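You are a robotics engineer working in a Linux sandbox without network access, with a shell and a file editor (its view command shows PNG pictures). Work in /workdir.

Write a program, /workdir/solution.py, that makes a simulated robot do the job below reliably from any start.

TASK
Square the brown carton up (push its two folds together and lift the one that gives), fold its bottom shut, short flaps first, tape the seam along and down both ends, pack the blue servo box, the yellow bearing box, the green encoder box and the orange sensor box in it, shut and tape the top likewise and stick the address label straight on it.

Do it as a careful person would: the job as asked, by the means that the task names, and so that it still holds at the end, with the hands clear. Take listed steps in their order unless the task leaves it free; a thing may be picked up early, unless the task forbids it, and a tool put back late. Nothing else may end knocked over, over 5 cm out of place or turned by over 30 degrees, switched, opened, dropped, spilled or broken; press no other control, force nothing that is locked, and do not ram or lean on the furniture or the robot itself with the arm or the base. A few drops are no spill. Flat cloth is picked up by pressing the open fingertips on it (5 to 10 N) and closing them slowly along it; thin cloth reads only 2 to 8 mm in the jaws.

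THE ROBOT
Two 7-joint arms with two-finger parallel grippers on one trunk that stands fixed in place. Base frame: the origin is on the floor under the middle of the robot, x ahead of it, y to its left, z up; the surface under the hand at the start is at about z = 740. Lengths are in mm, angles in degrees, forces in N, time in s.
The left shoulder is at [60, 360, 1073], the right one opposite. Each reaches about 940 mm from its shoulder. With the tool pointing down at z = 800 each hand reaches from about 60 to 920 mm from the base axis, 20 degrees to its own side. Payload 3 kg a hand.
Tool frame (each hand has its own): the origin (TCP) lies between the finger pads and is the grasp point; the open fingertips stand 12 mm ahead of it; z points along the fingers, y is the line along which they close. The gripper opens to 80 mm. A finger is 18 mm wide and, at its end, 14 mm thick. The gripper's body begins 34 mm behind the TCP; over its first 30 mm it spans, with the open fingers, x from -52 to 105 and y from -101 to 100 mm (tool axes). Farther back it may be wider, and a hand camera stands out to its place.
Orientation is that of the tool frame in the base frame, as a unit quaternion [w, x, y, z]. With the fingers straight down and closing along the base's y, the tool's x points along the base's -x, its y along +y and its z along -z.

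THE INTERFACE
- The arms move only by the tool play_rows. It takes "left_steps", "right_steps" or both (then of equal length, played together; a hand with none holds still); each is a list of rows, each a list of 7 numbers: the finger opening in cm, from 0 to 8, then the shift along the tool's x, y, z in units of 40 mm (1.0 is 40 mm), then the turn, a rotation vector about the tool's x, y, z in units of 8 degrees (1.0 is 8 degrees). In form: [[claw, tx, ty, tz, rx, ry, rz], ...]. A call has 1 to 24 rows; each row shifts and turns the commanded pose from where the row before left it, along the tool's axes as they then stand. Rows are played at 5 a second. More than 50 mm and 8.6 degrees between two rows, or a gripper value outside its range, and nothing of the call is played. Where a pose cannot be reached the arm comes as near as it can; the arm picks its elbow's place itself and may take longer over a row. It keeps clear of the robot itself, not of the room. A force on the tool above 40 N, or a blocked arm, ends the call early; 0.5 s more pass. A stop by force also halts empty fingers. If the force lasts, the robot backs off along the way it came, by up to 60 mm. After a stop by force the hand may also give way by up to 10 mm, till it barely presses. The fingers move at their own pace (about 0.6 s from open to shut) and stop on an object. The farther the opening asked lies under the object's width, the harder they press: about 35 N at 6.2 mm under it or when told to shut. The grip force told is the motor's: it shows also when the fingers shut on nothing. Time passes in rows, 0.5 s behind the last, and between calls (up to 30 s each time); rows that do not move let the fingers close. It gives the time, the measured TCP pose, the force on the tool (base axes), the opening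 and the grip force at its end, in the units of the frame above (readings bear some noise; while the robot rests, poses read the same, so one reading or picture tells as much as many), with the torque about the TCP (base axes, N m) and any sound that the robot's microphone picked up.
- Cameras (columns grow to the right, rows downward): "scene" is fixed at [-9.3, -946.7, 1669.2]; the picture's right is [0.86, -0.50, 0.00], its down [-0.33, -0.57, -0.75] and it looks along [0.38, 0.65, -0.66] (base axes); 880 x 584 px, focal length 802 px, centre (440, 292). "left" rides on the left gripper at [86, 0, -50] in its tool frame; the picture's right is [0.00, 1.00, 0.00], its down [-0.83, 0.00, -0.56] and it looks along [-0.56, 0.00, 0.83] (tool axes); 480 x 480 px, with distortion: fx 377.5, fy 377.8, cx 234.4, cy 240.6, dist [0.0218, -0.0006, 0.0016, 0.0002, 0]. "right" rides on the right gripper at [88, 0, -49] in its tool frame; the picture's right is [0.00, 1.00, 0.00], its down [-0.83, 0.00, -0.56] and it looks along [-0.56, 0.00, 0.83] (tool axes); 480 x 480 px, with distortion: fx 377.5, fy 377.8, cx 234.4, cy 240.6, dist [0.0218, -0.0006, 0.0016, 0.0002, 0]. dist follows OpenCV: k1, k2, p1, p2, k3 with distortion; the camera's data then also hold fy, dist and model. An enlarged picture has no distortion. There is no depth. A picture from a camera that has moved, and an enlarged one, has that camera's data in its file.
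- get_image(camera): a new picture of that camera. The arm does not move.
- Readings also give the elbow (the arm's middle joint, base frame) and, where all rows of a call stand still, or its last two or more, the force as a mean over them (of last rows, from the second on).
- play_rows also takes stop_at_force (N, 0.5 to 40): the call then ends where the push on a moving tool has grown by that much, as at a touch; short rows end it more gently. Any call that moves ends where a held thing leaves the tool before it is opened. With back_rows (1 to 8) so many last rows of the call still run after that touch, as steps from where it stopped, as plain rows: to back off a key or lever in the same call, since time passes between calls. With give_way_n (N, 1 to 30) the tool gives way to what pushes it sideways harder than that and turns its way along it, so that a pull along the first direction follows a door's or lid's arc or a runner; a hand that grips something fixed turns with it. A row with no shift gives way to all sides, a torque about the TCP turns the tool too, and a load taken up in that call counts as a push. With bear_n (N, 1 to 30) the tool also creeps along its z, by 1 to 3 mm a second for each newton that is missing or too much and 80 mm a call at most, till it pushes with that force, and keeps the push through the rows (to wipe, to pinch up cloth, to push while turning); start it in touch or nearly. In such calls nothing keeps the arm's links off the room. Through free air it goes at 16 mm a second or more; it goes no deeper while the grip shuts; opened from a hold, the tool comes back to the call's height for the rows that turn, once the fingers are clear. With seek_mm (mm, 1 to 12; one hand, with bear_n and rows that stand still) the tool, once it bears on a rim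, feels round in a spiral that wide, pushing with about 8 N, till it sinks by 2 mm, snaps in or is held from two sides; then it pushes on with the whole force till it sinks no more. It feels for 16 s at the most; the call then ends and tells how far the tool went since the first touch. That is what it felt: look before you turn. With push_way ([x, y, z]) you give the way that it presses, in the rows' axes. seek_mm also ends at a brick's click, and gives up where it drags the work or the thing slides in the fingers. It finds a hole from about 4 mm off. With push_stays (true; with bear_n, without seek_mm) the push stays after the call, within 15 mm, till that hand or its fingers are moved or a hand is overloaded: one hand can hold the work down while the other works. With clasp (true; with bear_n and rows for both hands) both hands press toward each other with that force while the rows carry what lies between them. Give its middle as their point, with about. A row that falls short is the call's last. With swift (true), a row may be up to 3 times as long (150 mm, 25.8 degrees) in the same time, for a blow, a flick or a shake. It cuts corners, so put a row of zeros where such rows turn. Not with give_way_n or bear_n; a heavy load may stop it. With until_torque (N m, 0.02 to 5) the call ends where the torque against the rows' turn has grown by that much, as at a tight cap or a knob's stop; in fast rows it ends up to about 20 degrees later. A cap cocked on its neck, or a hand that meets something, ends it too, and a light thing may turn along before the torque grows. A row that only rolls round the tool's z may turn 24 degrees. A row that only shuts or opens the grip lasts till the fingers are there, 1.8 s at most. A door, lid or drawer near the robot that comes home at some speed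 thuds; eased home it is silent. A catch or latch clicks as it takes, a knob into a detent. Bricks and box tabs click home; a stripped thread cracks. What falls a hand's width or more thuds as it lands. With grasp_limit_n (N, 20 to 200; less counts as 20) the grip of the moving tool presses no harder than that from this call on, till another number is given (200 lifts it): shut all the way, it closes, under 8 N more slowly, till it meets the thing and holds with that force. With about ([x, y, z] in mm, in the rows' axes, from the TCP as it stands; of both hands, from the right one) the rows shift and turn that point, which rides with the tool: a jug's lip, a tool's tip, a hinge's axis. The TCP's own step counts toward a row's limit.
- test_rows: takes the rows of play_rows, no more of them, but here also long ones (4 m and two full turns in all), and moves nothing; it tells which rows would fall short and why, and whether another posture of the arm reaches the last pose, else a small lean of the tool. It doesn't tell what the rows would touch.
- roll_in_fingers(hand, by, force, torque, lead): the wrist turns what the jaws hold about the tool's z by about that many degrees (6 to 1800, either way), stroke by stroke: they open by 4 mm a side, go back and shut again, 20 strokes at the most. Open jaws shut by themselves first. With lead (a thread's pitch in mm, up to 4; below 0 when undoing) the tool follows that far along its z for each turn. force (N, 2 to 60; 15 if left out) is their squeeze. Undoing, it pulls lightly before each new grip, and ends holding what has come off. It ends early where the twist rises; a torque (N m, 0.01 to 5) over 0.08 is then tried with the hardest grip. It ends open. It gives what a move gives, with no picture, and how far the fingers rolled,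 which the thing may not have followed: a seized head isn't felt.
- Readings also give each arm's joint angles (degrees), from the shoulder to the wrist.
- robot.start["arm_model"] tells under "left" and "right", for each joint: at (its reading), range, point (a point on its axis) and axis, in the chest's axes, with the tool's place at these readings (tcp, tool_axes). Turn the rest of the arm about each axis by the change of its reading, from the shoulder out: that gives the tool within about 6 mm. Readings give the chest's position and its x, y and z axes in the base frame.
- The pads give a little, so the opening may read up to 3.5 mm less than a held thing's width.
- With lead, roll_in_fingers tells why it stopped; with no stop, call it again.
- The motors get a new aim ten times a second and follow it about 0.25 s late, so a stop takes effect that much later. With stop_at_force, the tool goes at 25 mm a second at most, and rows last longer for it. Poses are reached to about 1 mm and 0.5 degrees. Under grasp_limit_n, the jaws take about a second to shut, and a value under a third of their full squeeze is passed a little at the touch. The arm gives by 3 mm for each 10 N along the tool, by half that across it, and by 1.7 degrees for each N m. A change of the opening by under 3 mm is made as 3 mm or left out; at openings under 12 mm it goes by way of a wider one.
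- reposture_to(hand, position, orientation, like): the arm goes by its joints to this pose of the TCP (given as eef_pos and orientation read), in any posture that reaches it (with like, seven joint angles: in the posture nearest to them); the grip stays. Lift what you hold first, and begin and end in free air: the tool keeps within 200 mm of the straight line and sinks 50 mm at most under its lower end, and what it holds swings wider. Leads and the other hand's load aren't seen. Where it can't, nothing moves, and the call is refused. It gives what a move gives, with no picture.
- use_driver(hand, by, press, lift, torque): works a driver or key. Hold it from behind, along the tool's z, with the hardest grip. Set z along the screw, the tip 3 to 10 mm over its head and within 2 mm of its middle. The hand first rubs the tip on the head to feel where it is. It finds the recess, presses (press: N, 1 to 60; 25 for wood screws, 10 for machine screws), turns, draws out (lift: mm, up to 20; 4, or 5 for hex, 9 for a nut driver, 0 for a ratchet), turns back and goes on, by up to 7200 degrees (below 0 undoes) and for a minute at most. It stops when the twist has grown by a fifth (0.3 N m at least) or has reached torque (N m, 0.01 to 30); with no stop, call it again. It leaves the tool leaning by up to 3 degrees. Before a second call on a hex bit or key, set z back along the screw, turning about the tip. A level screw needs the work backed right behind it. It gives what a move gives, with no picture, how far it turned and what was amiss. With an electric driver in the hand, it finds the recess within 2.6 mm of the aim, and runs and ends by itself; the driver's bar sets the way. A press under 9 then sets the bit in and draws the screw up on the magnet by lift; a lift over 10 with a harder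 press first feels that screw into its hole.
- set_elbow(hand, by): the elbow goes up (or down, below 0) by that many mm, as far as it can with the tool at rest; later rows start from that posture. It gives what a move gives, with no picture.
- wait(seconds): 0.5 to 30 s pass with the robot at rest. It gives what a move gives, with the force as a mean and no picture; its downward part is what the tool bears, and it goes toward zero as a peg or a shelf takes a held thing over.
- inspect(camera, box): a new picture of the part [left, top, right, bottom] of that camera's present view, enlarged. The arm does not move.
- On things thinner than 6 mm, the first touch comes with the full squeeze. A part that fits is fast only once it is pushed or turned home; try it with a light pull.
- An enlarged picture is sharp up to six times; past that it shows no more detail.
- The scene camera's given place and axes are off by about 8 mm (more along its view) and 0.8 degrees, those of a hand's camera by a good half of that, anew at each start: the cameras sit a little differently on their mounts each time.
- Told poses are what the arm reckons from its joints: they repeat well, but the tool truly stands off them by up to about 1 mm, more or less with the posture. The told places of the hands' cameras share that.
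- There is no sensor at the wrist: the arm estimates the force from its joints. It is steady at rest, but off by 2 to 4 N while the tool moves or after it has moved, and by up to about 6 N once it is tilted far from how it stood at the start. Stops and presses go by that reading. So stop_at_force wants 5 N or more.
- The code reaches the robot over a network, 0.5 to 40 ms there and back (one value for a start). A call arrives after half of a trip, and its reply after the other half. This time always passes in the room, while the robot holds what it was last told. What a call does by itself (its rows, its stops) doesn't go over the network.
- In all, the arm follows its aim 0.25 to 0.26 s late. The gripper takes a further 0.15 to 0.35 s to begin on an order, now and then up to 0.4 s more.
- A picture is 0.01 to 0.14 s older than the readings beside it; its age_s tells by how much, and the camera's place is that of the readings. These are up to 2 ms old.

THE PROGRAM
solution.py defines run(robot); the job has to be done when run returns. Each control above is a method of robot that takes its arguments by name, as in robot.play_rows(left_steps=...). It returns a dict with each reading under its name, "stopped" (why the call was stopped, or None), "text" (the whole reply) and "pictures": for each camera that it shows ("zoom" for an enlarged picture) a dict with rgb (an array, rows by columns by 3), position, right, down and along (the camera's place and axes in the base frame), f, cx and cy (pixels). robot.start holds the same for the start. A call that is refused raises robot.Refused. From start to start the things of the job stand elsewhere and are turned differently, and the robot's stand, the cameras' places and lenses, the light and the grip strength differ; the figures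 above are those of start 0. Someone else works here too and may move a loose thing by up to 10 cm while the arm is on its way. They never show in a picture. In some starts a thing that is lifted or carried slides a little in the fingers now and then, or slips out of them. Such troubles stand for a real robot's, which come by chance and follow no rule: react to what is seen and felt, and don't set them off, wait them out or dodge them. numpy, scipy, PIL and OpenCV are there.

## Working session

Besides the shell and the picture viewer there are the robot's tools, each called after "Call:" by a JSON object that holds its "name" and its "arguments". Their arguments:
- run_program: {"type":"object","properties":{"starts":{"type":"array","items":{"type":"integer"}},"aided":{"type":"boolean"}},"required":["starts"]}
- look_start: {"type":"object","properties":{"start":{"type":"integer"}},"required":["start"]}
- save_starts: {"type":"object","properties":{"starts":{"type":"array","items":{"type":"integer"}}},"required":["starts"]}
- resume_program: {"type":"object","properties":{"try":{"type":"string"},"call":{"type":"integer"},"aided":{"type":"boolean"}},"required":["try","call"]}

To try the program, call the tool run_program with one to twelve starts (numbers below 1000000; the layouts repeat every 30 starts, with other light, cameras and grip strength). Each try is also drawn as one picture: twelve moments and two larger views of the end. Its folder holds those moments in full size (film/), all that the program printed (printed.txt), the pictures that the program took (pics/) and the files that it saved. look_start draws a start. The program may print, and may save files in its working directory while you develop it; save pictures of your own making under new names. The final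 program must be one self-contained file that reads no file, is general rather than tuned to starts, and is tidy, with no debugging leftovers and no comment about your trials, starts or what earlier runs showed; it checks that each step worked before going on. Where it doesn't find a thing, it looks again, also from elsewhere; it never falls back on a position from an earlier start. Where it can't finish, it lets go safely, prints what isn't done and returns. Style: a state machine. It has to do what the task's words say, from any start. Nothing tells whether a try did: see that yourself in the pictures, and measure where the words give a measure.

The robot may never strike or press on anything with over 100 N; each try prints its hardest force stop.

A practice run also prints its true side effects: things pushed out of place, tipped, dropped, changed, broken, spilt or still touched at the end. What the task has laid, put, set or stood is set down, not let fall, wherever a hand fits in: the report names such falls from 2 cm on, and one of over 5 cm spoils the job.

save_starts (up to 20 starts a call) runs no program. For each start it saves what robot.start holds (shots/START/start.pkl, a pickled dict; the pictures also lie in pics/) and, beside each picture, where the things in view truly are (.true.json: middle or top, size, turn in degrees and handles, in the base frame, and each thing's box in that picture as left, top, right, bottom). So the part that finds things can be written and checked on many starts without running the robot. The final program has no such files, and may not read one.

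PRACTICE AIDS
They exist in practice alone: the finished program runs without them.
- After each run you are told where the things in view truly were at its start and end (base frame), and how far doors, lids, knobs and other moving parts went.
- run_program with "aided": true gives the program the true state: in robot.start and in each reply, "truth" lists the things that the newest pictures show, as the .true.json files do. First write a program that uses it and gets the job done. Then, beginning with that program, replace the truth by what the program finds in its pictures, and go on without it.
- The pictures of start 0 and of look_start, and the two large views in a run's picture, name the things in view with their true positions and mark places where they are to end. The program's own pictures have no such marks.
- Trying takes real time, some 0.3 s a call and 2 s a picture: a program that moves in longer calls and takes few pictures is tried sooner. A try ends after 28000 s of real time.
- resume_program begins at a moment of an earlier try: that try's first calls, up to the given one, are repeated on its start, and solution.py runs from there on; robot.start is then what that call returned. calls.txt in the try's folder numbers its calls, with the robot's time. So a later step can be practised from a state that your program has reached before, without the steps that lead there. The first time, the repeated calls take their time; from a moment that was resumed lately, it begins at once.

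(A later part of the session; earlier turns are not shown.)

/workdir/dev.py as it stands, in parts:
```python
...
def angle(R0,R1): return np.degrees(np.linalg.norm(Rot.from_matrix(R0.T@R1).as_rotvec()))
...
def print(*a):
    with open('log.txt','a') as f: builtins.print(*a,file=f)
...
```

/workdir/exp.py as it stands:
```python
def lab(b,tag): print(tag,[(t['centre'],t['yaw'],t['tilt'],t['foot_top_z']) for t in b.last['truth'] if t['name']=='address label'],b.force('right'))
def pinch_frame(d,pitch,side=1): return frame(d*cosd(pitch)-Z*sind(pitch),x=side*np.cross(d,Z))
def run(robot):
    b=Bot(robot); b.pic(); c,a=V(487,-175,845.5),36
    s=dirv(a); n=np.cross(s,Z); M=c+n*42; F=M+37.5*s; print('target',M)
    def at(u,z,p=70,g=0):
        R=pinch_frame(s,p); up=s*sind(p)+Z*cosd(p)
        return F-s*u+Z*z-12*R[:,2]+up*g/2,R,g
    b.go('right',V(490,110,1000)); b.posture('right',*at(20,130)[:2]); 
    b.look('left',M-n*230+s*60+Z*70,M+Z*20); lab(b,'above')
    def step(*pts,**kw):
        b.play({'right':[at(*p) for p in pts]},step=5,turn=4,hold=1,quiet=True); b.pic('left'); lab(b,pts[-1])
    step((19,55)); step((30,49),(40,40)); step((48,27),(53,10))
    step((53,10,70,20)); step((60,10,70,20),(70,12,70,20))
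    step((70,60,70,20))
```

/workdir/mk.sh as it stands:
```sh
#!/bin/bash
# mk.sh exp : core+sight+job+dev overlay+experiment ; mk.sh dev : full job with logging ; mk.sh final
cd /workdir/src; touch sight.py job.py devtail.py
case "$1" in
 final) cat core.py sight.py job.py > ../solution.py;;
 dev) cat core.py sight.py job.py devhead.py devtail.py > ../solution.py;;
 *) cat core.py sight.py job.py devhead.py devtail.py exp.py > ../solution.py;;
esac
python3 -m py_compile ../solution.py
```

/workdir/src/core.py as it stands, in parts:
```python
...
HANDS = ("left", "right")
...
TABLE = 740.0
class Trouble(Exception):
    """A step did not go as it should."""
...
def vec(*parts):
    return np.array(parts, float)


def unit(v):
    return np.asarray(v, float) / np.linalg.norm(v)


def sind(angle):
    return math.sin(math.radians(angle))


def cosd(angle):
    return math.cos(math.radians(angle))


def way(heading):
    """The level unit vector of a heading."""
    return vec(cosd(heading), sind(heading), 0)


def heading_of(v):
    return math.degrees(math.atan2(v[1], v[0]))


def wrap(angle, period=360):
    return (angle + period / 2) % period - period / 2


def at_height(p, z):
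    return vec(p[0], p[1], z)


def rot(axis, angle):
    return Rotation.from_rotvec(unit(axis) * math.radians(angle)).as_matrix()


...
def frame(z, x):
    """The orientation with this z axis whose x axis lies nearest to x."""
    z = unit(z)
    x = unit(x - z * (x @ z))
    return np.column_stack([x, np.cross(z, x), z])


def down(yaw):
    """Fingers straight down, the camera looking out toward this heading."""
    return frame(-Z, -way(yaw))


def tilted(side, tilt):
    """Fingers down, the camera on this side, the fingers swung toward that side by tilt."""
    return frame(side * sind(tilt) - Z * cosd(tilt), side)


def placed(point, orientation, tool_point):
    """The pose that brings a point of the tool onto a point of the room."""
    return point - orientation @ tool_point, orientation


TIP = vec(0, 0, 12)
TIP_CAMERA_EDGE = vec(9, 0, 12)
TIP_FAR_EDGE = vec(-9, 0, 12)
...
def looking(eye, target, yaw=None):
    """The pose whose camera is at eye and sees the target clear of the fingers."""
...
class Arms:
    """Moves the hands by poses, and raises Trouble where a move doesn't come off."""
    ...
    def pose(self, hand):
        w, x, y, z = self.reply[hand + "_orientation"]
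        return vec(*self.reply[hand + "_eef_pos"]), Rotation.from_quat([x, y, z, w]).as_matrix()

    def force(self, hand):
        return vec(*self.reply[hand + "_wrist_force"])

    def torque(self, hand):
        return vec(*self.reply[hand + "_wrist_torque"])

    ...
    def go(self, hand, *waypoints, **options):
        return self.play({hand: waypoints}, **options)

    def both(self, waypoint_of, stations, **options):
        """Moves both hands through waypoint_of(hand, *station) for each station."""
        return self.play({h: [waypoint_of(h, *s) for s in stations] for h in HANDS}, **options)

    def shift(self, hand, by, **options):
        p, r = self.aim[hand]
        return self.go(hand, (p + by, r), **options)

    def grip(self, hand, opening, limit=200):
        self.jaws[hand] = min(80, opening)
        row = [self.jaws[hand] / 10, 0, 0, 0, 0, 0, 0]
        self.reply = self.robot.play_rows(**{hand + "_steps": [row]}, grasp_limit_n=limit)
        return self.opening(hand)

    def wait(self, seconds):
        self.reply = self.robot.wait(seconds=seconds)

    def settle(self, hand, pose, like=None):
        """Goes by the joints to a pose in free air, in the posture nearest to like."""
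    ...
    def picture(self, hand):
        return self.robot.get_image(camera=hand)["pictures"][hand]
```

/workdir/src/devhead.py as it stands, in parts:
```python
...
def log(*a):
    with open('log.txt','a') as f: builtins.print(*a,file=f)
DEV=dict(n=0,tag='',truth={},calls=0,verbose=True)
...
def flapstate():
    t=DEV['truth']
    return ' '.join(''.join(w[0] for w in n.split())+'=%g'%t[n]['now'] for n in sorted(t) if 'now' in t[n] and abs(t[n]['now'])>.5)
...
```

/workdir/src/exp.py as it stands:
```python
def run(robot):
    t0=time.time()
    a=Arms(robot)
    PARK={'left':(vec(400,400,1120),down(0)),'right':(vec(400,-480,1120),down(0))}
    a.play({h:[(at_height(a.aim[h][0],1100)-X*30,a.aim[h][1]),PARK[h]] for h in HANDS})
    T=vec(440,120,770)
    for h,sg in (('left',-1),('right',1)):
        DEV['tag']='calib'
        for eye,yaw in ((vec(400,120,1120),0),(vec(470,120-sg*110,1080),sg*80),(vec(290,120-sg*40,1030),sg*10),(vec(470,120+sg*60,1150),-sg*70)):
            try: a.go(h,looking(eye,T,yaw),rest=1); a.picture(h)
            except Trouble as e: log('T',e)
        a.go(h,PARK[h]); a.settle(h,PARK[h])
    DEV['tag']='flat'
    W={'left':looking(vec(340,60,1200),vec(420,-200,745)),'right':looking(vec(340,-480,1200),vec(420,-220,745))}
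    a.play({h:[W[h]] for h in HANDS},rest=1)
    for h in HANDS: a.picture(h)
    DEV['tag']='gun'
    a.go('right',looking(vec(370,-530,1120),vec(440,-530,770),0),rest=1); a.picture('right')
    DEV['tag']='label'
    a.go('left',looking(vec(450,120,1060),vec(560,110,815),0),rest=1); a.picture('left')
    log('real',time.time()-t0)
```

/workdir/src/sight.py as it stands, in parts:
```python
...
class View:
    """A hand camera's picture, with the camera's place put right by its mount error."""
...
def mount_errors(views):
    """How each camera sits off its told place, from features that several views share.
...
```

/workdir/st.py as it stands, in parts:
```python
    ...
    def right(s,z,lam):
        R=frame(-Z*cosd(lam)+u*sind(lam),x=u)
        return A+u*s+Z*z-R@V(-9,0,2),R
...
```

```bash
cd /workdir && cat >> src/sight.py <<'E'

# ---------------------------------------------------------------- the things

SHORT_HINGE, LONG_HINGE, LID = 47.5, 51.0, 53.0    # heights over the middle of the walls
END, SIDE = 112.0, 82.0                            # from the middle to the short and the long walls
BOX_SIZES = {"blue": (70, 45, 40), "yellow": (52, 52, 28), "green": (62, 42, 34), "orange": (48, 48, 36)}


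@dataclass
class Carton:
    """The carton as seen. stance is "lying" (flat too), "bottom up", "on end" or "upright".

    Lying, heading runs from its left fold to its right one and shear is its walls' angle.
    Standing, heading runs along the seam and flaps are the angles of the upper flaps, 0 when
    straight and 90 when shut: the short ones ahead and behind, the long ones left and right.
    """
    stance: str
    x: float
    y: float
    heading: float
    shear: float = 90.0
    flaps: tuple = (0.0, 0.0, 0.0, 0.0)

    @property
    def centre(self):
        height = {"lying": 3 + 80 * sind(self.shear), "bottom up": 131, "on end": 114, "upright": 52.5}
        return vec(self.x, self.y, TABLE + height[self.stance])

    def point(self, ahead, left, up):
        return self.centre + way(self.heading) * ahead + way(self.heading + 90) * left + Z * up

    def near(self, station, distance, angle):
        x, y, heading = station
        return math.hypot(self.x - x, self.y - y) < distance and abs(wrap(self.heading - heading)) < angle


@dataclass
class Box:
    """A box as it lies: size runs along its heading, across it and up."""
    centre: np.ndarray
    heading: float
    size: tuple

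E
cat > src/job.py <<'E'

# ---------------------------------------------------------------- the job

FLAT_STATION = (430, -205, -90)
BOTTOM_STATION = (440, -215, 90)
TAPE_STATION = (452, -178, 32)
PACK_STATION = (440, -205, 0)
ROLLER = vec(235, -34, 0)     # the gun's roller, from the middle of its handle; x runs along the handle
GUN_GRIP = (vec(35, 0, 0), tilted(-X, -10))
SIGN = {"left": 1, "right": -1}
PARK = {"left": (vec(400, 450, 1120), down(0)), "right": (vec(430, -520, 1120), down(0))}


class Job:
    """A state machine. Each state looks; it passes on if its aim is met, else it acts and looks again."""

    TRIES = 4

    def __init__(self, robot):
        self.arms = Arms(robot)
        self.mounts = {hand: np.zeros(6) for hand in HANDS}
        self.carton = Carton("lying", *FLAT_STATION, shear=2)
        self.fresh = False
        self.end = "bottom"
        self.packed = {}
        self.gun_home = None

    def run(self):
        state, tries = "calibrate", {}
        while state != "done":
            self.enter(state)
            try:
                following = getattr(self, state)()
            except Trouble as trouble:
                print(f"{state}: {trouble}")
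                self.recover()
                following = state
            if following == state:
                self.fresh = False
                key = (state, self.end, len(self.packed))
                tries[key] = tries.get(key, 0) + 1
                if tries[key] > self.TRIES:
                    print(f"Not done: '{state}' ({self.end} of the carton) and all that follows it.")
                    break
            state = following
        self.recover()

    def enter(self, state):
        pass

    def recover(self):
        self.fresh = False
        for hand in HANDS:
            p, r = self.arms.aim[hand]
            self.arms.go(hand, (at_height(p, max(p[2], 1060)), r), step=20)

    # ------------------------------------------------------------ looking

    def view(self, hand):
        return View(self.arms.picture(hand), self.mounts[hand])

    def look(self, hand, eye, target, yaw=None):
        self.arms.go(hand, looking(eye, target, yaw), rest=1)
        return self.view(hand)

    def park(self, hand):
        self.arms.go(hand, PARK[hand])
        self.arms.settle(hand, PARK[hand])

    def see_carton(self, *others):
        """Looks at the carton from both sides. It is expected as self.carton or as one of the others."""
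        if not self.fresh:
            middle = self.carton.centre
            eye_z = max(1160, middle[2] + 340)
            self.arms.both(lambda h: looking(at_height(middle, eye_z) + vec(-80, 290 * SIGN[h], 0), middle), [()], rest=1)
            seen = find_carton([self.view(hand) for hand in HANDS], [self.carton, *others])
            if seen is None:
                raise Trouble("the carton is not to be seen")
            self.carton, self.fresh = seen, True
        return self.carton

    def calibrate(self):
        self.arms.both(lambda h: (at_height(self.arms.aim[h][0] - X * 30, 1100), down(0)), [()])
        self.arms.both(PARK.get, [()])
        spot, views = vec(440, 120, 770), []
        for hand in HANDS:
            s = SIGN[hand]
            for eye, yaw in ((vec(400, 120, 1120), 0), (vec(470, 120 + s * 110, 1080), -80 * s),
                             (vec(290, 120 + s * 40, 1030), -10 * s), (vec(470, 120 - s * 60, 1150), 70 * s)):
                views.append((hand, self.look(hand, eye, spot, yaw)))
            self.park(hand)
        self.mounts, agreeing = mount_errors(views)
        return "slide_flat" if agreeing > 200 else "calibrate"

    # ------------------------------------------------------------ squaring up

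    def slide_flat(self):
        """Drags the flat carton under the open fingertips to where both hands have room."""
        carton = self.see_carton()
        if carton.near(FLAT_STATION, 12, 5):
            return "square"
        x, y, heading = FLAT_STATION
        press, start = TABLE + 21.5, down(carton.heading + 90)
        self.arms.go("right", (at_height(carton.centre, press + 30), start, 80))
        self.arms.go("right", (at_height(carton.centre, press), start), step=10)
        self.arms.go("right", (vec(x, y, press), down(heading + 90)), step=10, turn=3)
        self.arms.shift("right", Z * 100)
        self.carton = replace(carton, x=x, y=y, heading=heading)
        return "slide_flat"

    def square(self):
        """Squeezes the folds till the right one lifts, and bends the walls past square so that they stay."""
        carton = self.see_carton()
        if carton.shear > 83:
            return "stand_bottom_up"
        arms, u = self.arms, way(carton.heading)

        def travel(shear):
            """The left fingers' lean and travel, and the left fold's: the hand's body nudges the rising wall."""
            lean, slide = np.interp(shear, [50, 75], [0, 14]), np.interp(shear, [25, 75], [0, 85])
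            nudge = max(43 * cosd(lean) - z * sind(lean) - (z * cosd(lean) + 43 * sind(lean)) * cosd(shear) / sind(shear)
                        for z in (69, 107))
            return lean, slide, slide + max(nudge, 0)

        first = max(carton.shear, 2)
        origin = at_height(carton.centre, TABLE) - u * (110 + 80 * cosd(first) + travel(first)[2])

        def pushing(hand, shear, gap=None, lift=0):
            lean, slide, fold = travel(shear)
            squeeze = np.interp(shear, [8, 20, 40], [19, 10, 5]) if gap is None else -gap
            if hand == "left":
                point = origin + u * (slide + 0.6 * squeeze) + Z * (2 + 18 * sind(lean) + lift)
                return (*placed(point, tilted(-u, -lean), TIP_FAR_EDGE), 60)
            point = origin + u * (220 + fold + 160 * cosd(shear) - 0.4 * squeeze) + Z * (6.4 + 160 * sind(shear) + lift)
            return (*placed(point, tilted(u, np.interp(shear, [30, 90], [8, 48])), vec(-9, 0, 2)), 60)

        arms.both(pushing, [(first, 25, 90)])
        arms.both(pushing, [(first, 25), (first, 5)], step=20)
        arms.both(pushing, [(first,)], step=10, rest=1)
        for shears in ((4, 6, 8, 12, 20), (30, 40, 50, 60, 70, 80, 90, 97)):
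            if shears[-1] > first:
                arms.both(pushing, [(s,) for s in shears if s > first], step=10, turn=4, rest=1)
            if np.linalg.norm(arms.force("right")) > 22:
                arms.both(pushing, [(s,) for s in shears[::-1]] + [(first, 25)], step=10)
                raise Trouble("the fold did not give")
        p, r = arms.aim["left"]
        arms.go("left", (p - u * 30 + Z * 10, r), (p - u * 90 + Z * 170, r), (vec(450, 130, 1050), r))
        p, r = arms.aim["right"]

        def arc(shear):
            return p + 160 * (u * (cosd(shear) - cosd(101)) + Z * (sind(shear) - sind(101))), r

        arms.go("right", *map(arc, (110, 120, 128, 134, 137)), step=12, rest=2)
        arms.wait(8)
        arms.go("right", *map(arc, (128, 120, 110, 100, 93)), step=12, rest=1)
        arms.shift("right", u * 15 + Z * 60)
        x, y, _ = origin + u * (110 + travel(97)[2])
        self.carton = replace(carton, x=x, y=y, shear=90)
        return "square"

    # ------------------------------------------------------------ moving the carton

    def clasp_and_turn(self, start, goal, axes, contact, turn, hands, height):
        """Takes the carton between the fingertips of both hands, lifts it, turns it and sets it down.

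        axes: the heading from the right hand to the left one, at the start and at the end.
        contact: how far ahead of the carton's middle and above it the fingertips press.
        turn: about the line between the hands; above 0, the top goes away from the robot.
        hands: half their distance, their tilt, their roll at the start and their opening.
        height: that of the carton's middle, by how much of the turn is done.
        """
        half, tilt, roll, opening = hands

        def clasping(hand, done, z, gap=0):
            axis = way(axes[0] + (axes[1] - axes[0]) * done)
            inward, swing = -SIGN[hand] * axis, rot(axis, turn * done)
            middle = at_height(start.centre + (goal.centre - start.centre) * done, z)
            middle += swing @ (np.cross(axis, Z) * contact[0] + Z * contact[1])
            r = swing @ rot(axis, roll) @ frame(inward * cosd(tilt) - Z * sind(tilt), Z)
            return (*placed(middle - inward * (half + gap), r, TIP_CAMERA_EDGE), opening)

        arms, z0, z1 = self.arms, start.centre[2], goal.centre[2]
        arms.both(clasping, [(0, z0 + 120, 45), (0, z0, 22)])
        arms.both(clasping, [(0, z0)], step=6, rest=2)
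        self.carton = goal
        arms.both(clasping, [(done, height(done)) for done in np.linspace(0, 1, 13)], step=10, turn=3)
        arms.both(clasping, [(1, z1)], step=7, rest=2)
        arms.both(clasping, [(1, z1, 22)], step=6, rest=1)
        arms.both(clasping, [(1, z1 + 130, 45)])

    def stand_bottom_up(self):
        carton = self.see_carton()
        if carton.stance == "bottom up":
            return "fold_short_flaps"
        self.clasp_and_turn(carton, Carton("bottom up", *BOTTOM_STATION), (carton.heading + 180, 90), (0, 42), 90,
                            (109.5, 0, -15, 60), lambda done: np.interp(done, [0, 0.08, 0.92, 1], [853, 910, 910, 900]))
        return "stand_bottom_up"

    def stand_upright(self):
        """Turns the carton over in two quarter turns, by way of its end."""
        carton = self.see_carton()
        if carton.stance == "upright":
            return "spread_long_flaps"
        x, y, heading = PACK_STATION
        axes = (carton.heading + 90, heading + 90)
        if carton.stance == "bottom up":
            self.clasp_and_turn(carton, Carton("on end", x - 10, y, heading), axes, (30, 15), -90, (78.5, 10, 70, 50),
                                lambda done: TABLE + 12 + 131 * cosd(90 * done) + 114 * sind(90 * done))
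        else:
            self.clasp_and_turn(carton, Carton("upright", x, y, heading), axes, (30, 25), -90, (78.5, 10, 70, 30),
                                lambda done: TABLE + 12 + 114 * cosd(90 * done) + 53 * sind(90 * done))
        return "stand_upright"

    def steer(self):
        """Slides the carton to the taping place by a flap that still stands straight."""
        carton = self.see_carton()
        if carton.near(TAPE_STATION, 12, 4):
            return "fold_long_flaps" if self.end == "bottom" else "fold_short_flaps"
        x, y, heading = TAPE_STATION
        side, radius, rim = (-90, SIDE, LONG_HINGE + 81) if self.end == "bottom" else (0, END, SHORT_HINGE + 80)

        def pinching(done, lift=0):
            now = carton.heading + (heading - carton.heading) * done + side
            middle = carton.centre + vec(x - carton.x, y - carton.y, 0) * done
            return middle + way(now) * radius + Z * (rim - 14 + lift), down(now + 90)

        self.arms.go("right", (*pinching(0, 60), 50))
        self.arms.go("right", pinching(0), step=20)
        self.arms.grip("right", 0)
        self.arms.go("right", *map(pinching, np.linspace(0, 1, 8)), step=9, turn=3, rest=2)
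        self.arms.grip("right", 50)
        self.arms.shift("right", Z * 70)
        self.carton = replace(carton, x=x, y=y, heading=heading)
        return "steer"

    # ------------------------------------------------------------ flaps

    def fold_short_flaps(self):
        """Bends the short flaps well past shut, so that they spring back no further than that."""
        carton = self.see_carton()
        standing = [i for i in (0, 1) if carton.flaps[i] < 82]
        if not standing:
            return "steer" if self.end == "bottom" else "fold_long_flaps"
        flaps = list(carton.flaps)
        if self.end == "bottom":
            self.push_both_short_flaps(carton)
            flaps[:2] = 88, 88
        else:
            self.push_short_flap(carton, (1, -1)[standing[0]])
            flaps[standing[0]] = 88
        self.carton = replace(carton, flaps=tuple(flaps))
        return "fold_short_flaps"

    def push_both_short_flaps(self, carton):
        """The empty carton would slide from one hand, so both push, each with its inner finger."""
        def pushing(hand, inward, up):
            return carton.point(SIGN[hand] * (164 - inward), 0, SHORT_HINGE + 12 + up), down(carton.heading - 90), 80

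        self.arms.both(pushing, [(-30, 120), (-15, 50)])
        self.arms.both(pushing, [(10, 48), (28, 30), (34, 4), (30, -25)], step=10, rest=1)
        self.arms.wait(6)
        self.arms.both(pushing, [(25, 10), (10, 30), (-10, 50)], step=10)
        self.arms.both(pushing, [(-20, 110)])

    def push_short_flap(self, carton, end):
        r = tilted(way(carton.heading + 90), 10)

        def pushing(inward, up):
            return (*placed(carton.point(end * (END - inward), 0, SHORT_HINGE + up), r, TIP_FAR_EDGE), 0)

        self.arms.go("right", PARK["right"])
        self.arms.go("left", pushing(-35, 140), pushing(-25, 72))
        path = [(-14, 72), (5, 70), (28, 58), (46, 32), (54, 4), (52, -15), (40, -36)]
        self.arms.go("left", *[pushing(*point) for point in path], step=10, rest=1)
        self.arms.wait(5)
        self.arms.go("left", *[pushing(*point) for point in ((49, -24), (56, -8), (58, 10))], step=12)
        self.arms.go("left", pushing(58, 140))

    def fold_long_flaps(self):
        """Presses both long flaps shut for a while; they spring back about half way."""
        carton = self.see_carton()
        if min(carton.flaps[2:]) > 36:
            return "tape"
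        lean = 22

        def pushing(hand, radius, angle, gap=2, back=0):
            out = way(carton.heading + 90) * SIGN[hand]

            def ray(a):
                return Z * cosd(a) - out * sind(a)

            reach = ray(angle) * radius if angle >= -lean else ray(angle) * 81 - ray(-lean) * (81 - radius)
            point = carton.point(0, SIDE * SIGN[hand], LONG_HINGE) + reach + gap * ray(angle - 90) + back * ray(-lean)
            return (*placed(point, tilted(out, -lean), TIP_FAR_EDGE if angle < 68 else TIP_CAMERA_EDGE), 70)

        first = min(carton.flaps[2:]) - 16
        self.arms.both(pushing, [(62, first, 2, 100)])
        self.arms.both(pushing, [(62, first)], step=20)
        angles = [a for a in (-55, -40, -22, 0, 15, 30, 45, 60, 75, 90) if a > first + 6]
        path = [(np.interp(a, [0, 60, 75, 90], [62, 48, 34, 30]), a) for a in angles]
        self.arms.both(pushing, path + [(30, 90, -4)], step=10, rest=1)
        self.arms.wait(4)
        self.arms.both(pushing, [(35, 70), (50, 45), (60, 20, 10), (60, 0, 20, 80)], step=15)
        self.carton = replace(carton, flaps=(88, 88, 50, 50))
        return "fold_long_flaps"

    def spread_long_flaps(self):
        """Bends the long flaps outward, which makes room for a hand in the carton."""
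        carton = self.see_carton()
        if max(carton.flaps[2:]) < -42:
            return "pack"

        def pushing(hand, radius, angle, gap=1.5):
            out = way(carton.heading + 90) * SIGN[hand]
            point = carton.point(0, SIGN[hand] * (SIDE + radius * sind(angle) - gap * cosd(angle)),
                                 LONG_HINGE + radius * cosd(angle) + gap * sind(angle))
            return (*placed(point, tilted(out, -15), TIP_CAMERA_EDGE if angle < 50 else TIP_FAR_EDGE), 70)

        self.arms.both(pushing, [(140, 0, 16), (60, 0, 16)])
        self.arms.both(pushing, [(60, angle) for angle in (0, 15, 30, 45, 60, 75, 92)], step=10, rest=1)
        self.arms.wait(3)
        self.arms.both(pushing, [(60, 65), (60, 40), (70, 20, 10), (130, 0, 0)], step=15)
        self.carton = replace(carton, flaps=(0, 0, -52, -52))
        return "spread_long_flaps"

    # ------------------------------------------------------------ taping

    def tape(self):
        carton = self.see_carton()
        if min(carton.flaps[2:]) > 80:
            if self.end == "top":
                return "label"
            self.end = "top"
            return "stand_upright"
        self.take_gun()
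        self.run_gun(carton)
        self.put_gun()
        self.carton = replace(carton, flaps=(90, 90, 90, 90))
        return "tape"

    def at_gun(self, handle, heading, lift=0):
        axes = rot(Z, heading)
        return handle + axes @ GUN_GRIP[0] + Z * lift, axes @ GUN_GRIP[1]

    def take_gun(self):
        gun = find_gun(self.look("right", vec(360, -530, 1120), vec(430, -530, 770), 0))
        self.gun_home = self.gun_home or gun
        self.arms.go("right", (*self.at_gun(*gun, 45), 60))
        self.arms.go("right", self.at_gun(*gun), step=15)
        self.arms.grip("right", 0)
        self.arms.shift("right", Z * 300, step=30)
        self.view("right")

    def put_gun(self):
        p, r = self.at_gun(*self.gun_home)
        self.arms.go("right", (p + vec(60, 30, 300), r), (p + Z * 30, r))
        self.arms.go("right", (p + Z * 0.5, r), step=8, rest=1)
        self.arms.grip("right", 60)
        self.arms.shift("right", Z * 250)

    def run_gun(self, carton):
        """Rolls the tape up the far end, along the seam and down the near end, while the left hand holds the flaps."""
        arms, lid = self.arms, carton.point(0, 0, LID)
        toward, left = -way(carton.heading), way(carton.heading + 90)

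        def rolling(along, up, lean, aside=0):
            shaft = -Z * cosd(lean) - toward * sind(lean)
            axes = frame(-left, shaft)
            return lid + toward * along + Z * up - left * aside + axes @ (GUN_GRIP[0] - ROLLER), axes @ GUN_GRIP[1]

        def roll(*path, step=6):
            arms.go("right", *[rolling(*point) for point in path], step=step, turn=4, rest=1)
            self.rolled(lid, toward)

        clear = rolling(-140, 110, 10, 130)
        arms.go("right", clear)
        arms.settle("right", clear, [-28, 30, 28, 95, 57, 100, 55])
        hold, r = lid + toward * 85 + Z * 12, frame(-Z, toward)
        arms.go("left", (hold + Z * 110, r, 56), (hold + Z * 65, r))
        arms.go("left", (hold - Z * 4, r), step=10, rest=2)
        arms.go("right", rolling(-140, 70, 10), rolling(-138, 20, 10))
        roll((-132, -48, 10), step=15)
        roll((-119, -48, 10))
        self.view("right")
        roll((-119, -5, 10))
        roll((-119, 3, 12), (-116, 8, 18), (-110, 10, 25), (-85, 10, 25))
        arms.shift("left", Z * 30, step=10)
        hold, r = lid + left * 63, tilted(left, -32)
        arms.go("left", (hold + Z * 60 + left * 40, r, 40), placed(hold + Z * 15, r, TIP_CAMERA_EDGE))
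        arms.go("left", placed(hold - Z * 4, r, TIP_CAMERA_EDGE), step=8, rest=2)
        roll((-70, 10, 25), (-35, 10, 35), (0, 10, 45), step=8)
        roll((108, 10, 45), step=8)
        roll((114, 10, 45), (120, 7, 46), (123, 3, 47), (123, -4, 47))
        roll((120, -10, 47), (118, -20, 47))
        roll((118, -60, 47))
        roll((135, -55, 45))
        arms.shift("left", Z * 40, step=15)
        arms.shift("left", Z * 100 + left * 100)
        roll((150, -40, 40), (160, 0, 30), (160, 40, 25), (160, 80, 10))

    def rolled(self, lid, toward):
        pass

    # ------------------------------------------------------------ packing

    def pack(self):
        plan = (("blue", "right", 0, None), ("yellow", "left", 0, None), ("green", "left", 90, "yellow"),
                ("orange", "right", -90, "blue"))
        for name, hand, turn, under in plan:
            if name not in self.packed:
                self.pack_box(name, hand, turn, under)
                return "pack"
        return "steer"

    def pack_box(self, name, hand, turn, under):
        arms, carton = self.arms, self.carton
        self.park("left" if hand == "right" else "right")
        box = find_box([self.look(hand, vec(350, 140, 1090), vec(400, 140, 770), 0)], name)
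        side = way(box.heading + 90 + turn)
        width, height = box.size[1 if turn else 0], box.size[2]
        depth = min(4, height - 28)
        grasp, r = box.centre + Z * (height / 2 - depth), tilted(side, 35)
        out = way(carton.heading + 90) * SIGN[hand]
        arms.go(hand, (grasp + Z * 60, r, width + 22))
        arms.go(hand, (grasp, r), step=12, rest=1)
        arms.grip(hand, 0, limit=25)
        arms.go(hand, (grasp + Z * 60, r), step=20)
        self.view(hand)
        column = carton.point(0, 39 * SIGN[hand], 0)
        floor = self.packed[under] if under else TABLE + (7.5 if width > 56 else 3.5)
        r = tilted(out, 35)
        arms.go(hand, (at_height(grasp, 980), tilted(unit(side + out), 35)), (at_height(column, 980), r))
        arms.go(hand, (at_height(column, max(floor + height - depth, TABLE + 38)), r), step=12, rest=1)
        arms.grip(hand, width + 12)
        arms.go(hand, (at_height(column, 990), r), step=15)
        self.packed[name] = floor + height
        self.look(hand, carton.point(0, 20 * SIGN[hand], 330), carton.centre, -90 * SIGN[hand])

    # ------------------------------------------------------------ the label

    def label(self):
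        arms, carton = self.arms, self.see_carton()
        self.park("left")
        centre, heading = find_label(self.look("right", vec(450, 100, 1080), vec(560, 110, 815), 0))

        def pinching(tip, ahead, pitch, opening=0):
            r = frame(ahead * cosd(pitch) - Z * sind(pitch), np.cross(ahead, Z))
            return placed(tip + (ahead * sind(pitch) + Z * cosd(pitch)) * opening / 2, r, TIP)

        ahead = way(heading)
        p, r = pinching(centre - ahead * 22.5 + Z * 5, ahead, 42)
        back = -r[:, 2]
        arms.go("right", (vec(450, -50, 1080), down(90)), (p + back * 60 + Z * 100, r, 40), (p + back * 40, r))
        arms.go("right", (p, r), step=10, rest=1)
        arms.grip("right", 0)
        arms.go("right", (p + back * 10 + Z * 15, r), (p + back * 25 + Z * 40, r), (p + back * 40 + Z * 60, r), step=5)
        self.view("right")
        ahead, edge = way(carton.heading), carton.point(35, -53, LID)

        def laying(behind, up, opening=0):
            return (*pinching(edge - ahead * behind + Z * up, ahead, 70, opening), opening)

        arms.go("right", (at_height(arms.aim["right"][0], 1000), r), laying(20, 130))
        self.view("right")
        arms.go("right", laying(20, 75), step=20)
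        arms.go("right", laying(19, 55), laying(30, 49), laying(40, 40), laying(48, 27), laying(53, 12), step=5, rest=1)
        arms.go("right", laying(53, 12, 20), step=5, rest=3)
        arms.go("right", laying(60, 12, 20), laying(70, 14, 20), laying(70, 60, 20), step=5)
        r = down(carton.heading + 90)
        middle = carton.point(0, -53, LID + 12)
        for opening in (0, 44):
            arms.go("right", (middle + Z * 20, r, opening), step=20, rest=2)
            arms.go("right", (middle - Z * 2.5, r), step=6, rest=2)
            arms.go("right", (middle + Z * 20, r), step=12)
        self.look("right", carton.point(0, -40, 350), carton.point(0, 0, LID), carton.heading + 90)
        return "done"


def run(robot):
    Job(robot).run()
E
cat > src/devtail.py <<'E'
USE_TRUTH=dict(carton=1,gun=1,box=1,label=1)
_view=Job.view
def view(s,hand):
    v=_view(s,hand); v.T=dict(DEV['truth']); v.n=DEV['n']; return v
Job.view=view
def enter(s,state):
    DEV['tag']='calib' if state=='calibrate' else state+'/'+s.end; log('==',state,s.end,'t=%.0f'%s.arms.reply['clock'],'heard:',s.arms.heard[-80:]); s.arms.heard=''
    with open('state%04d.pkl'%DEV['n'],'wb') as f: pickle.dump({k:(v.__dict__ if hasattr(v,'stance') else v) for k,v in s.__dict__.items() if k!='arms'}|dict(state=state,aim=s.arms.aim,jaws=s.arms.jaws,clock=s.arms.reply['clock']),f)
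Job.enter=enter
def rolled(s,lid,toward):
    a=s.arms; p,R=a.pose('right'); ro=p+R@GUN_GRIP[1].T@(ROLLER-GUN_GRIP[0])-lid; F=a.force('right')
    log('   roller %.1f %.1f'%(ro@toward,ro[2]),'F s %.1f z %.1f'%(F@toward,F[2]),'T %.2f'%(a.torque('right')@np.cross(Z,toward)),'op',a.opening('right'),'FL',a.force('left'),flapstate())
Job.rolled=rolled
def merged(views):
    T={}
    for v in views: T.update(v.T)
    return T
def true_carton(T,guess):
    P=lambda n: vec(*T[n]['pivot'])
    parts={n:t for n,t in T.items() if 'pivot' in t}
    k=T.get('brown carton')
    for end,stance in (('bottom','bottom up'),('top','upright')):
        fl={n.split()[0]:t for n,t in parts.items() if end+' flap' in n}
        zc=Carton(stance,0,0,0).centre[2]
        if len(fl)>=2 and all(abs(t['pivot'][2]-zc-49)<9 for t in fl.values()):
            pv={n:at_height(t['pivot'],0) for n,t in fl.items()}
            if 'front' in fl and 'back' in fl: c=(pv['front']+pv['back'])/2; h=heading_of(pv['front']-pv['back'])+90
            if 'left' in fl and 'right' in fl: c=(pv['left']+pv['right'])/2; h=heading_of(pv['left']-pv['right'])
            h=wrap(h-45,180)+45; ang=[90.]*4
            for n,t in fl.items():
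                d=pv[n]-c; ang[int(np.argmax([d@way(h),-d@way(h),d@way(h+90),-d@way(h+90)]))]=t['now']
            return Carton(stance,c[0],c[1],h,90,tuple(ang))
    if 'right wall' in parts and abs(T['right wall']['axis'][2])<.2:
        w=-vec(*T['right wall']['axis']); u=np.cross(w,Z); sh=T['right wall']['now']
        if abs(P('right wall')[2]-743)<6 and abs(wrap(heading_of(u)+90))<50:
            if sh<10 and 'back wall' in T: u=unit(at_height(P('back wall')-P('right wall'),0))
            c=P('right wall')+unit(u)*(80*cosd(sh)-110); return Carton('lying',c[0],c[1],heading_of(u),sh)
    if k and abs(k['centre'][2]-854)<6:
        for n in('front bottom flap','back bottom flap'):
            pass
        w=[n for n in parts if n.endswith('wall')]; a=vec(*T[w[0]]['axis']); h=wrap(heading_of(a),180); kc=vec(*k['centre']); n=way(h+90)
        c=kc+n*82*np.sign((vec(*T[w[0]]['centre'])-kc)@n); return Carton('on end',c[0],c[1],h)
    log('  no truth',{n:(t.get('pivot'),t.get('now')) for n,t in parts.items()},k)
def fmt(c): return c and '%s %.1f %.1f h%.1f s%.1f %s'%(c.stance,c.x,c.y,c.heading,c.shear,np.round(c.flaps).astype(int).tolist())
_find_carton=globals().get('find_carton')
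def find_carton(views,guesses):
    T=merged(views); t=true_carton(T,guesses[0]) if T else None
    with open('c%03d.pkl'%views[-1].n,'wb') as f: pickle.dump(dict(views=[v.n for v in views],guesses=[g.__dict__ for g in guesses],truth=t and t.__dict__),f)
    seen=_find_carton(views,guesses) if _find_carton else None
    log('  CARTON v%d'%views[-1].n,'guess',fmt(guesses[0]),'| true',fmt(t),'| seen',fmt(seen))
    return t if USE_TRUTH['carton'] else seen
def find_gun(view):
    g=view.T['red tape gun']; log('  GUN',g['centre'],g['yaw'],g['handles']); return vec(*g['centre'])-93.5*way(g['yaw'])-17.5*way(g['yaw']+90),g['yaw']
def find_box(views,name):
    t=[v for n,v in merged(views).items() if n.startswith(name)][0]; log('  BOX',name,t['centre'],t['yaw'],t['tilt']); return Box(vec(*t['centre']),t['yaw'],BOX_SIZES[name])
def find_label(view):
    t=view.T['address label']; log('  LABEL',t['centre'],t['yaw']); return vec(*t['centre']),t['yaw']+90
E
./mk.sh dev
```

```text
(no output)
```

Call:
{"name": "run_program", "arguments": {"starts": [1], "aided": true}}

```text
start 1: the program crashed; ended at 150 s after 79 calls; force stops 3, the hardest at 40 N; side effects: none; picture: runs/051_start1/film.png
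truly, at the start (base frame, mm): blue servo box middle [455.0, 186.0, 769.0], turned -109.0 degrees; brown carton inside top [394.0, -100.0, 823.0], turned -112.0 degrees; yellow bearing box middle [424.0, 96.0, 763.0], turned -109.0 degrees; green encoder box middle [374.0, 214.0, 766.0], turned -109.0 degrees; orange sensor box middle [343.0, 124.0, 767.0], turned -109.0 degrees; address label middle [578.0, 95.0, 815.0], turned -78.0 degrees; carton leaflet middle [759.0, -204.0, 873.0], turned -88.0 degrees; brown carton back top flap middle [461.0, -299.0, 751.0], turned to 0.0 degrees (shut 90.0, open 0.0); label feeder middle [623.0, 104.0, 777.0], turned -78.0 degrees; brown carton right top flap middle [447.0, -326.0, 745.0], turned to -0.0 degrees (shut 90.0, open 0.0); brown carton front top flap middle [520.0, -151.0, 742.0], turned to 0.0 degrees (shut 90.0, open 0.0); brown carton left top flap middle [528.0, -121.0, 748.0], turned to 0.0 degrees (shut 90.0, open 0.0); brown carton back wall middle [377.0, -265.0, 751.0], turned to 178.0 degrees (shut 90.0, open 0.0); brown carton right wall middle [365.0, -294.0, 745.0], turned to 2.0 degrees (shut 90.0, open 0.0); brown carton left wall middle [447.0, -89.0, 748.0], turned to 2.0 degrees (shut 90.0, open 0.0); red tape gun middle [425.0, -512.0, 769.0], turned 3.0 degrees
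truly, at the end (base frame, mm): brown carton middle [359.0, -217.0, 871.0], turned -90.0 degrees; brown carton inside top [440.0, -217.0, 916.0], turned -90.0 degrees; address label middle [578.0, 95.0, 815.0], turned -78.0 degrees; brown carton right bottom flap middle [440.0, -329.0, 959.0], turned to 0.4 degrees (shut 90.0, open 0.0); brown carton left bottom flap middle [440.0, -105.0, 959.0], turned to 0.3 degrees (shut 90.0, open 0.0); brown carton right wall middle [441.0, -329.0, 871.0], turned to 89.8 degrees (shut 90.0, open 0.0); brown carton back bottom flap middle [522.0, -217.0, 963.0], turned to 0.0 degrees (shut 90.0, open 0.0); brown carton left wall middle [440.0, -105.0, 871.0], turned to 89.8 degrees (shut 90.0, open 0.0); brown carton front bottom flap middle [359.0, -217.0, 963.0], turned to 0.1 degrees (shut 90.0, open 0.0); brown carton back wall middle [522.0, -217.0, 871.0], turned to 90.2 degrees (shut 90.0, open 0.0); brown carton right top flap middle [440.0, -328.0, 784.0], turned to 0.9 degrees (shut 90.0, open 0.0); brown carton left top flap middle [440.0, -105.0, 784.0], turned to 0.4 degrees (shut 90.0, open 0.0); red tape gun middle [413.0, -529.0, 769.0], turned -1.0 degrees; brown carton back top flap middle [522.0, -217.0, 780.0], turned to -0.2 degrees (shut 90.0, open 0.0); brown carton front top flap middle [359.0, -217.0, 780.0], turned to 0.5 degrees (shut 90.0, open 0.0); label feeder middle [623.0, 104.0, 777.0], turned -78.0 degrees
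truly, parts that move: brown carton back top flap turns from 90 (shut) to 0 (open) degrees: 0 at the start, -0.2 to 0 on the way, -0.2 at the end; brown carton right top flap turns from 90 (shut) to 0 (open) degrees: -0 at the start, -0 to 0.9 on the way, 0.9 at the end; brown carton front top flap turns from 90 (shut) to 0 (open) degrees: 0 at the start, 0 to 0.5 on the way, 0.5 at the end; brown carton left top flap turns from 90 (shut) to 0 (open) degrees: 0 at the start, 0 to 0.4 on the way, 0.4 at the end; brown carton back wall turns from 90 (shut) to 0 (open) degrees: 178 at the start, 45 to 178 on the way, 90.2 at the end; brown carton right wall turns from 90 (shut) to 0 (open) degrees: 2 at the start, 2 to 135 on the way, 89.8 at the end; brown carton left wall turns from 90 (shut) to 0 (open) degrees: 2 at the start, 2 to 135 on the way, 89.8 at the end; brown carton left bottom flap turns from 90 (shut) to 0 (open) degrees: 0 at the start, 0 to 0.4 on the way, 0.3 at the end
e force on the tool passed its limit at 40 N (the readings are from after the stop); the commanded pose is now the measured one
stand_bottom_up: right hand out of reach, approached as far as the arm can: row 3 (row 3: joint 7 at its end (1 is at the shoulder); short by 12.0 mm and 7.0 degrees)
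Traceback (most recent call last):
  File "solution.py", line 369, in run
    following = getattr(self, state)()
  File "solution.py", line 528, in stand_bottom_up
    carton = self.see_carton()
  File "solution.py", line 411, in see_carton
    self.arms.both(lambda h: looking(at_height(middle, eye_z) + vec(-80, 290 * SIGN[h], 0), middle), [()], rest=1)
    ~~~~~~~~~~~~~~^^^^^^^^^^^^^^^^^^^^^^^^^^^^^^^^^^^^^^^^^^^^^^^^^^^^^^^^^^^^^^^^^^^^^^^^^^^^^^^^^^^^^^^^^^^^^^^^
  File "solution.py", line 181, in both
    return self.play({h: [waypoint_of(h, *s) for s in stations] for h in HANDS}, **options)
           ~~~~~~~~~^^^^^^^^^^^^^^^^^^^^^^^^^^^^^^^^^^^^^^^^^^^^^^^^^^^^^^^^^^^^^^^^^^^^^^^
  File "solution.py", line 841, in play
    try: return _play(s,paths,*a,**k)
                ~~~~~^^^^^^^^^^^^^^^^
  File "solution.py", line 170, in play
    raise Trouble(short[0])
<run_path>.Trouble: right hand out of reach, approached as far as the arm can: row 3 (row 3: joint 7 at its end (1 is at the shoulder); short by 12.0 mm and 7.0 degrees)

During handling of the above exception, another exception occurred:

Traceback (most recent call last):
  File "solution.py", line 816, in run
    Job(robot).run()
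    ~~~~~~~~~~~~~~^^
  File "solution.py", line 372, in run
    self.recover()
    ~~~~~~~~~~~~^^
  File "solution.py", line 391, in recover
    self.arms.go(hand, (at_height(p, max(p[2], 1060)), r), step=20)
    ~~~~~~~~~~~~^^^^^^^^^^^^^^^^^^^^^^^^^^^^^^^^^^^^^^^^^^^^^^^^^^^
  File "solution.py", line 177, in go
    return self.play({hand: waypoints}, **options)
           ~~~~~~~~~^^^^^^^^^^^^^^^^^^^^^^^^^^^^^^
  File "solution.py", line 841, in play
    try: return _play(s,paths,*a,**k)
                ~~~~~^^^^^^^^^^^^^^^^
  File "solution.py", line 170, in play
    raise Trouble(short[0])
<run_path>.Trouble: right hand out of reach, approached as far as the arm can: row 1 (row 1: joint 3, 7 at its end (1 is at the shoulder); short by 11.0 mm and 1.0 degrees)
```

```bash
cd /workdir; cat > lg.sh <<'E'
#!/bin/bash
# lg.sh [run prefix] : the main lines of a log
d=$(ls -d /workdir/runs/${1}* | tail -1); echo $d; grep -E '^==|^  [A-Za-z?]|^   roller' $d/log.txt | cut -c1-${2:-170}; tail -n 8 $d/printed.txt | cut -c1-250
E
chmod +x lg.sh; ./lg.sh
```

```text
/workdir/runs/051_start1
== calibrate bottom t=0 heard: 
== slide_flat bottom t=36 heard: 
  CARTON v10 guess lying 430.0 -205.0 h-90.0 s2.0 [0, 0, 0, 0] | true lying 406.1 -191.1 h-111.6 s2.0 [0, 0, 0, 0] | seen None
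  ?? stopped in row 3 (right hand) the force on the tool passed its limit at 40 N (the readings are from after the stop); the commanded pose is now the measured one
  stopped: stopped in row 3 (right hand): the force on the tool passed its limit at 40 N (the readings are from after the stop); the commanded pose is now the measured on
== slide_flat bottom t=49 heard: 
  CARTON v12 guess lying 406.1 -191.1 h-111.6 s2.0 [0, 0, 0, 0] | true lying 406.1 -191.1 h-111.6 s2.0 [0, 0, 0, 0] | seen None
  ?? stopped in row 3 (right hand) the force on the tool passed its limit at 40 N (the readings are from after the stop); the commanded pose is now the measured one
  stopped: stopped in row 3 (right hand): the force on the tool passed its limit at 40 N (the readings are from after the stop); the commanded pose is now the measured on
== slide_flat bottom t=61 heard: 
  CARTON v14 guess lying 406.1 -191.1 h-111.6 s2.0 [0, 0, 0, 0] | true lying 406.1 -191.1 h-111.6 s2.0 [0, 0, 0, 0] | seen None
== slide_flat bottom t=72 heard: 
  CARTON v16 guess lying 430.0 -205.0 h-90.0 s2.0 [0, 0, 0, 0] | true lying 428.3 -204.0 h-92.5 s2.0 [0, 0, 0, 0] | seen None
== square bottom t=75 heard: 
  ?? stopped in row 8 (left hand) the force on the tool passed its limit at 40 N (the readings are from after the stop); the commanded pose is now the measured one
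  stopped: stopped in row 8 (left hand): the force on the tool passed its limit at 40 N (the readings are from after the stop); the commanded pose is now the measured one
  ?? heard thud
== square bottom t=91 heard: thud
  CARTON v18 guess lying 428.3 -204.0 h-92.5 s2.0 [0, 0, 0, 0] | true lying 424.9 -199.8 h-93.4 s13.6 [0, 0, 0, 0] | seen None
== square bottom t=122 heard: 
  CARTON v20 guess lying 422.4 -241.5 h-93.4 s90.0 [0, 0, 0, 0] | true lying 421.7 -246.7 h-93.4 s91.8 [0, 0, 0, 0] | seen None
== stand_bottom_up bottom t=125 heard: 
== stand_bottom_up bottom t=147 heard: 
  ?? right hand out of reach, approached as far as the arm can row 3 (row 3: joint 7 at its end (1 is at the shoulder); short by 12.0 mm and 7.0 degrees)
  ?? right hand out of reach, approached as far as the arm can row 1 (row 1: joint 3, 7 at its end (1 is at the shoulder); short by 11.0 mm and 1.0 degrees)
    return self.play({hand: waypoints}, **options)
           ~~~~~~~~~^^^^^^^^^^^^^^^^^^^^^^^^^^^^^^
  File "solution.py", line 841, in play
    try: return _play(s,paths,*a,**k)
                ~~~~~^^^^^^^^^^^^^^^^
  File "solution.py", line 170, in play
    raise Trouble(short[0])
<run_path>.Trouble: right hand out of reach, approached as far as the arm can: row 1 (row 1: joint 3, 7 at its end (1 is at the shoulder); short by 11.0 mm and 1.0 degrees)
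```

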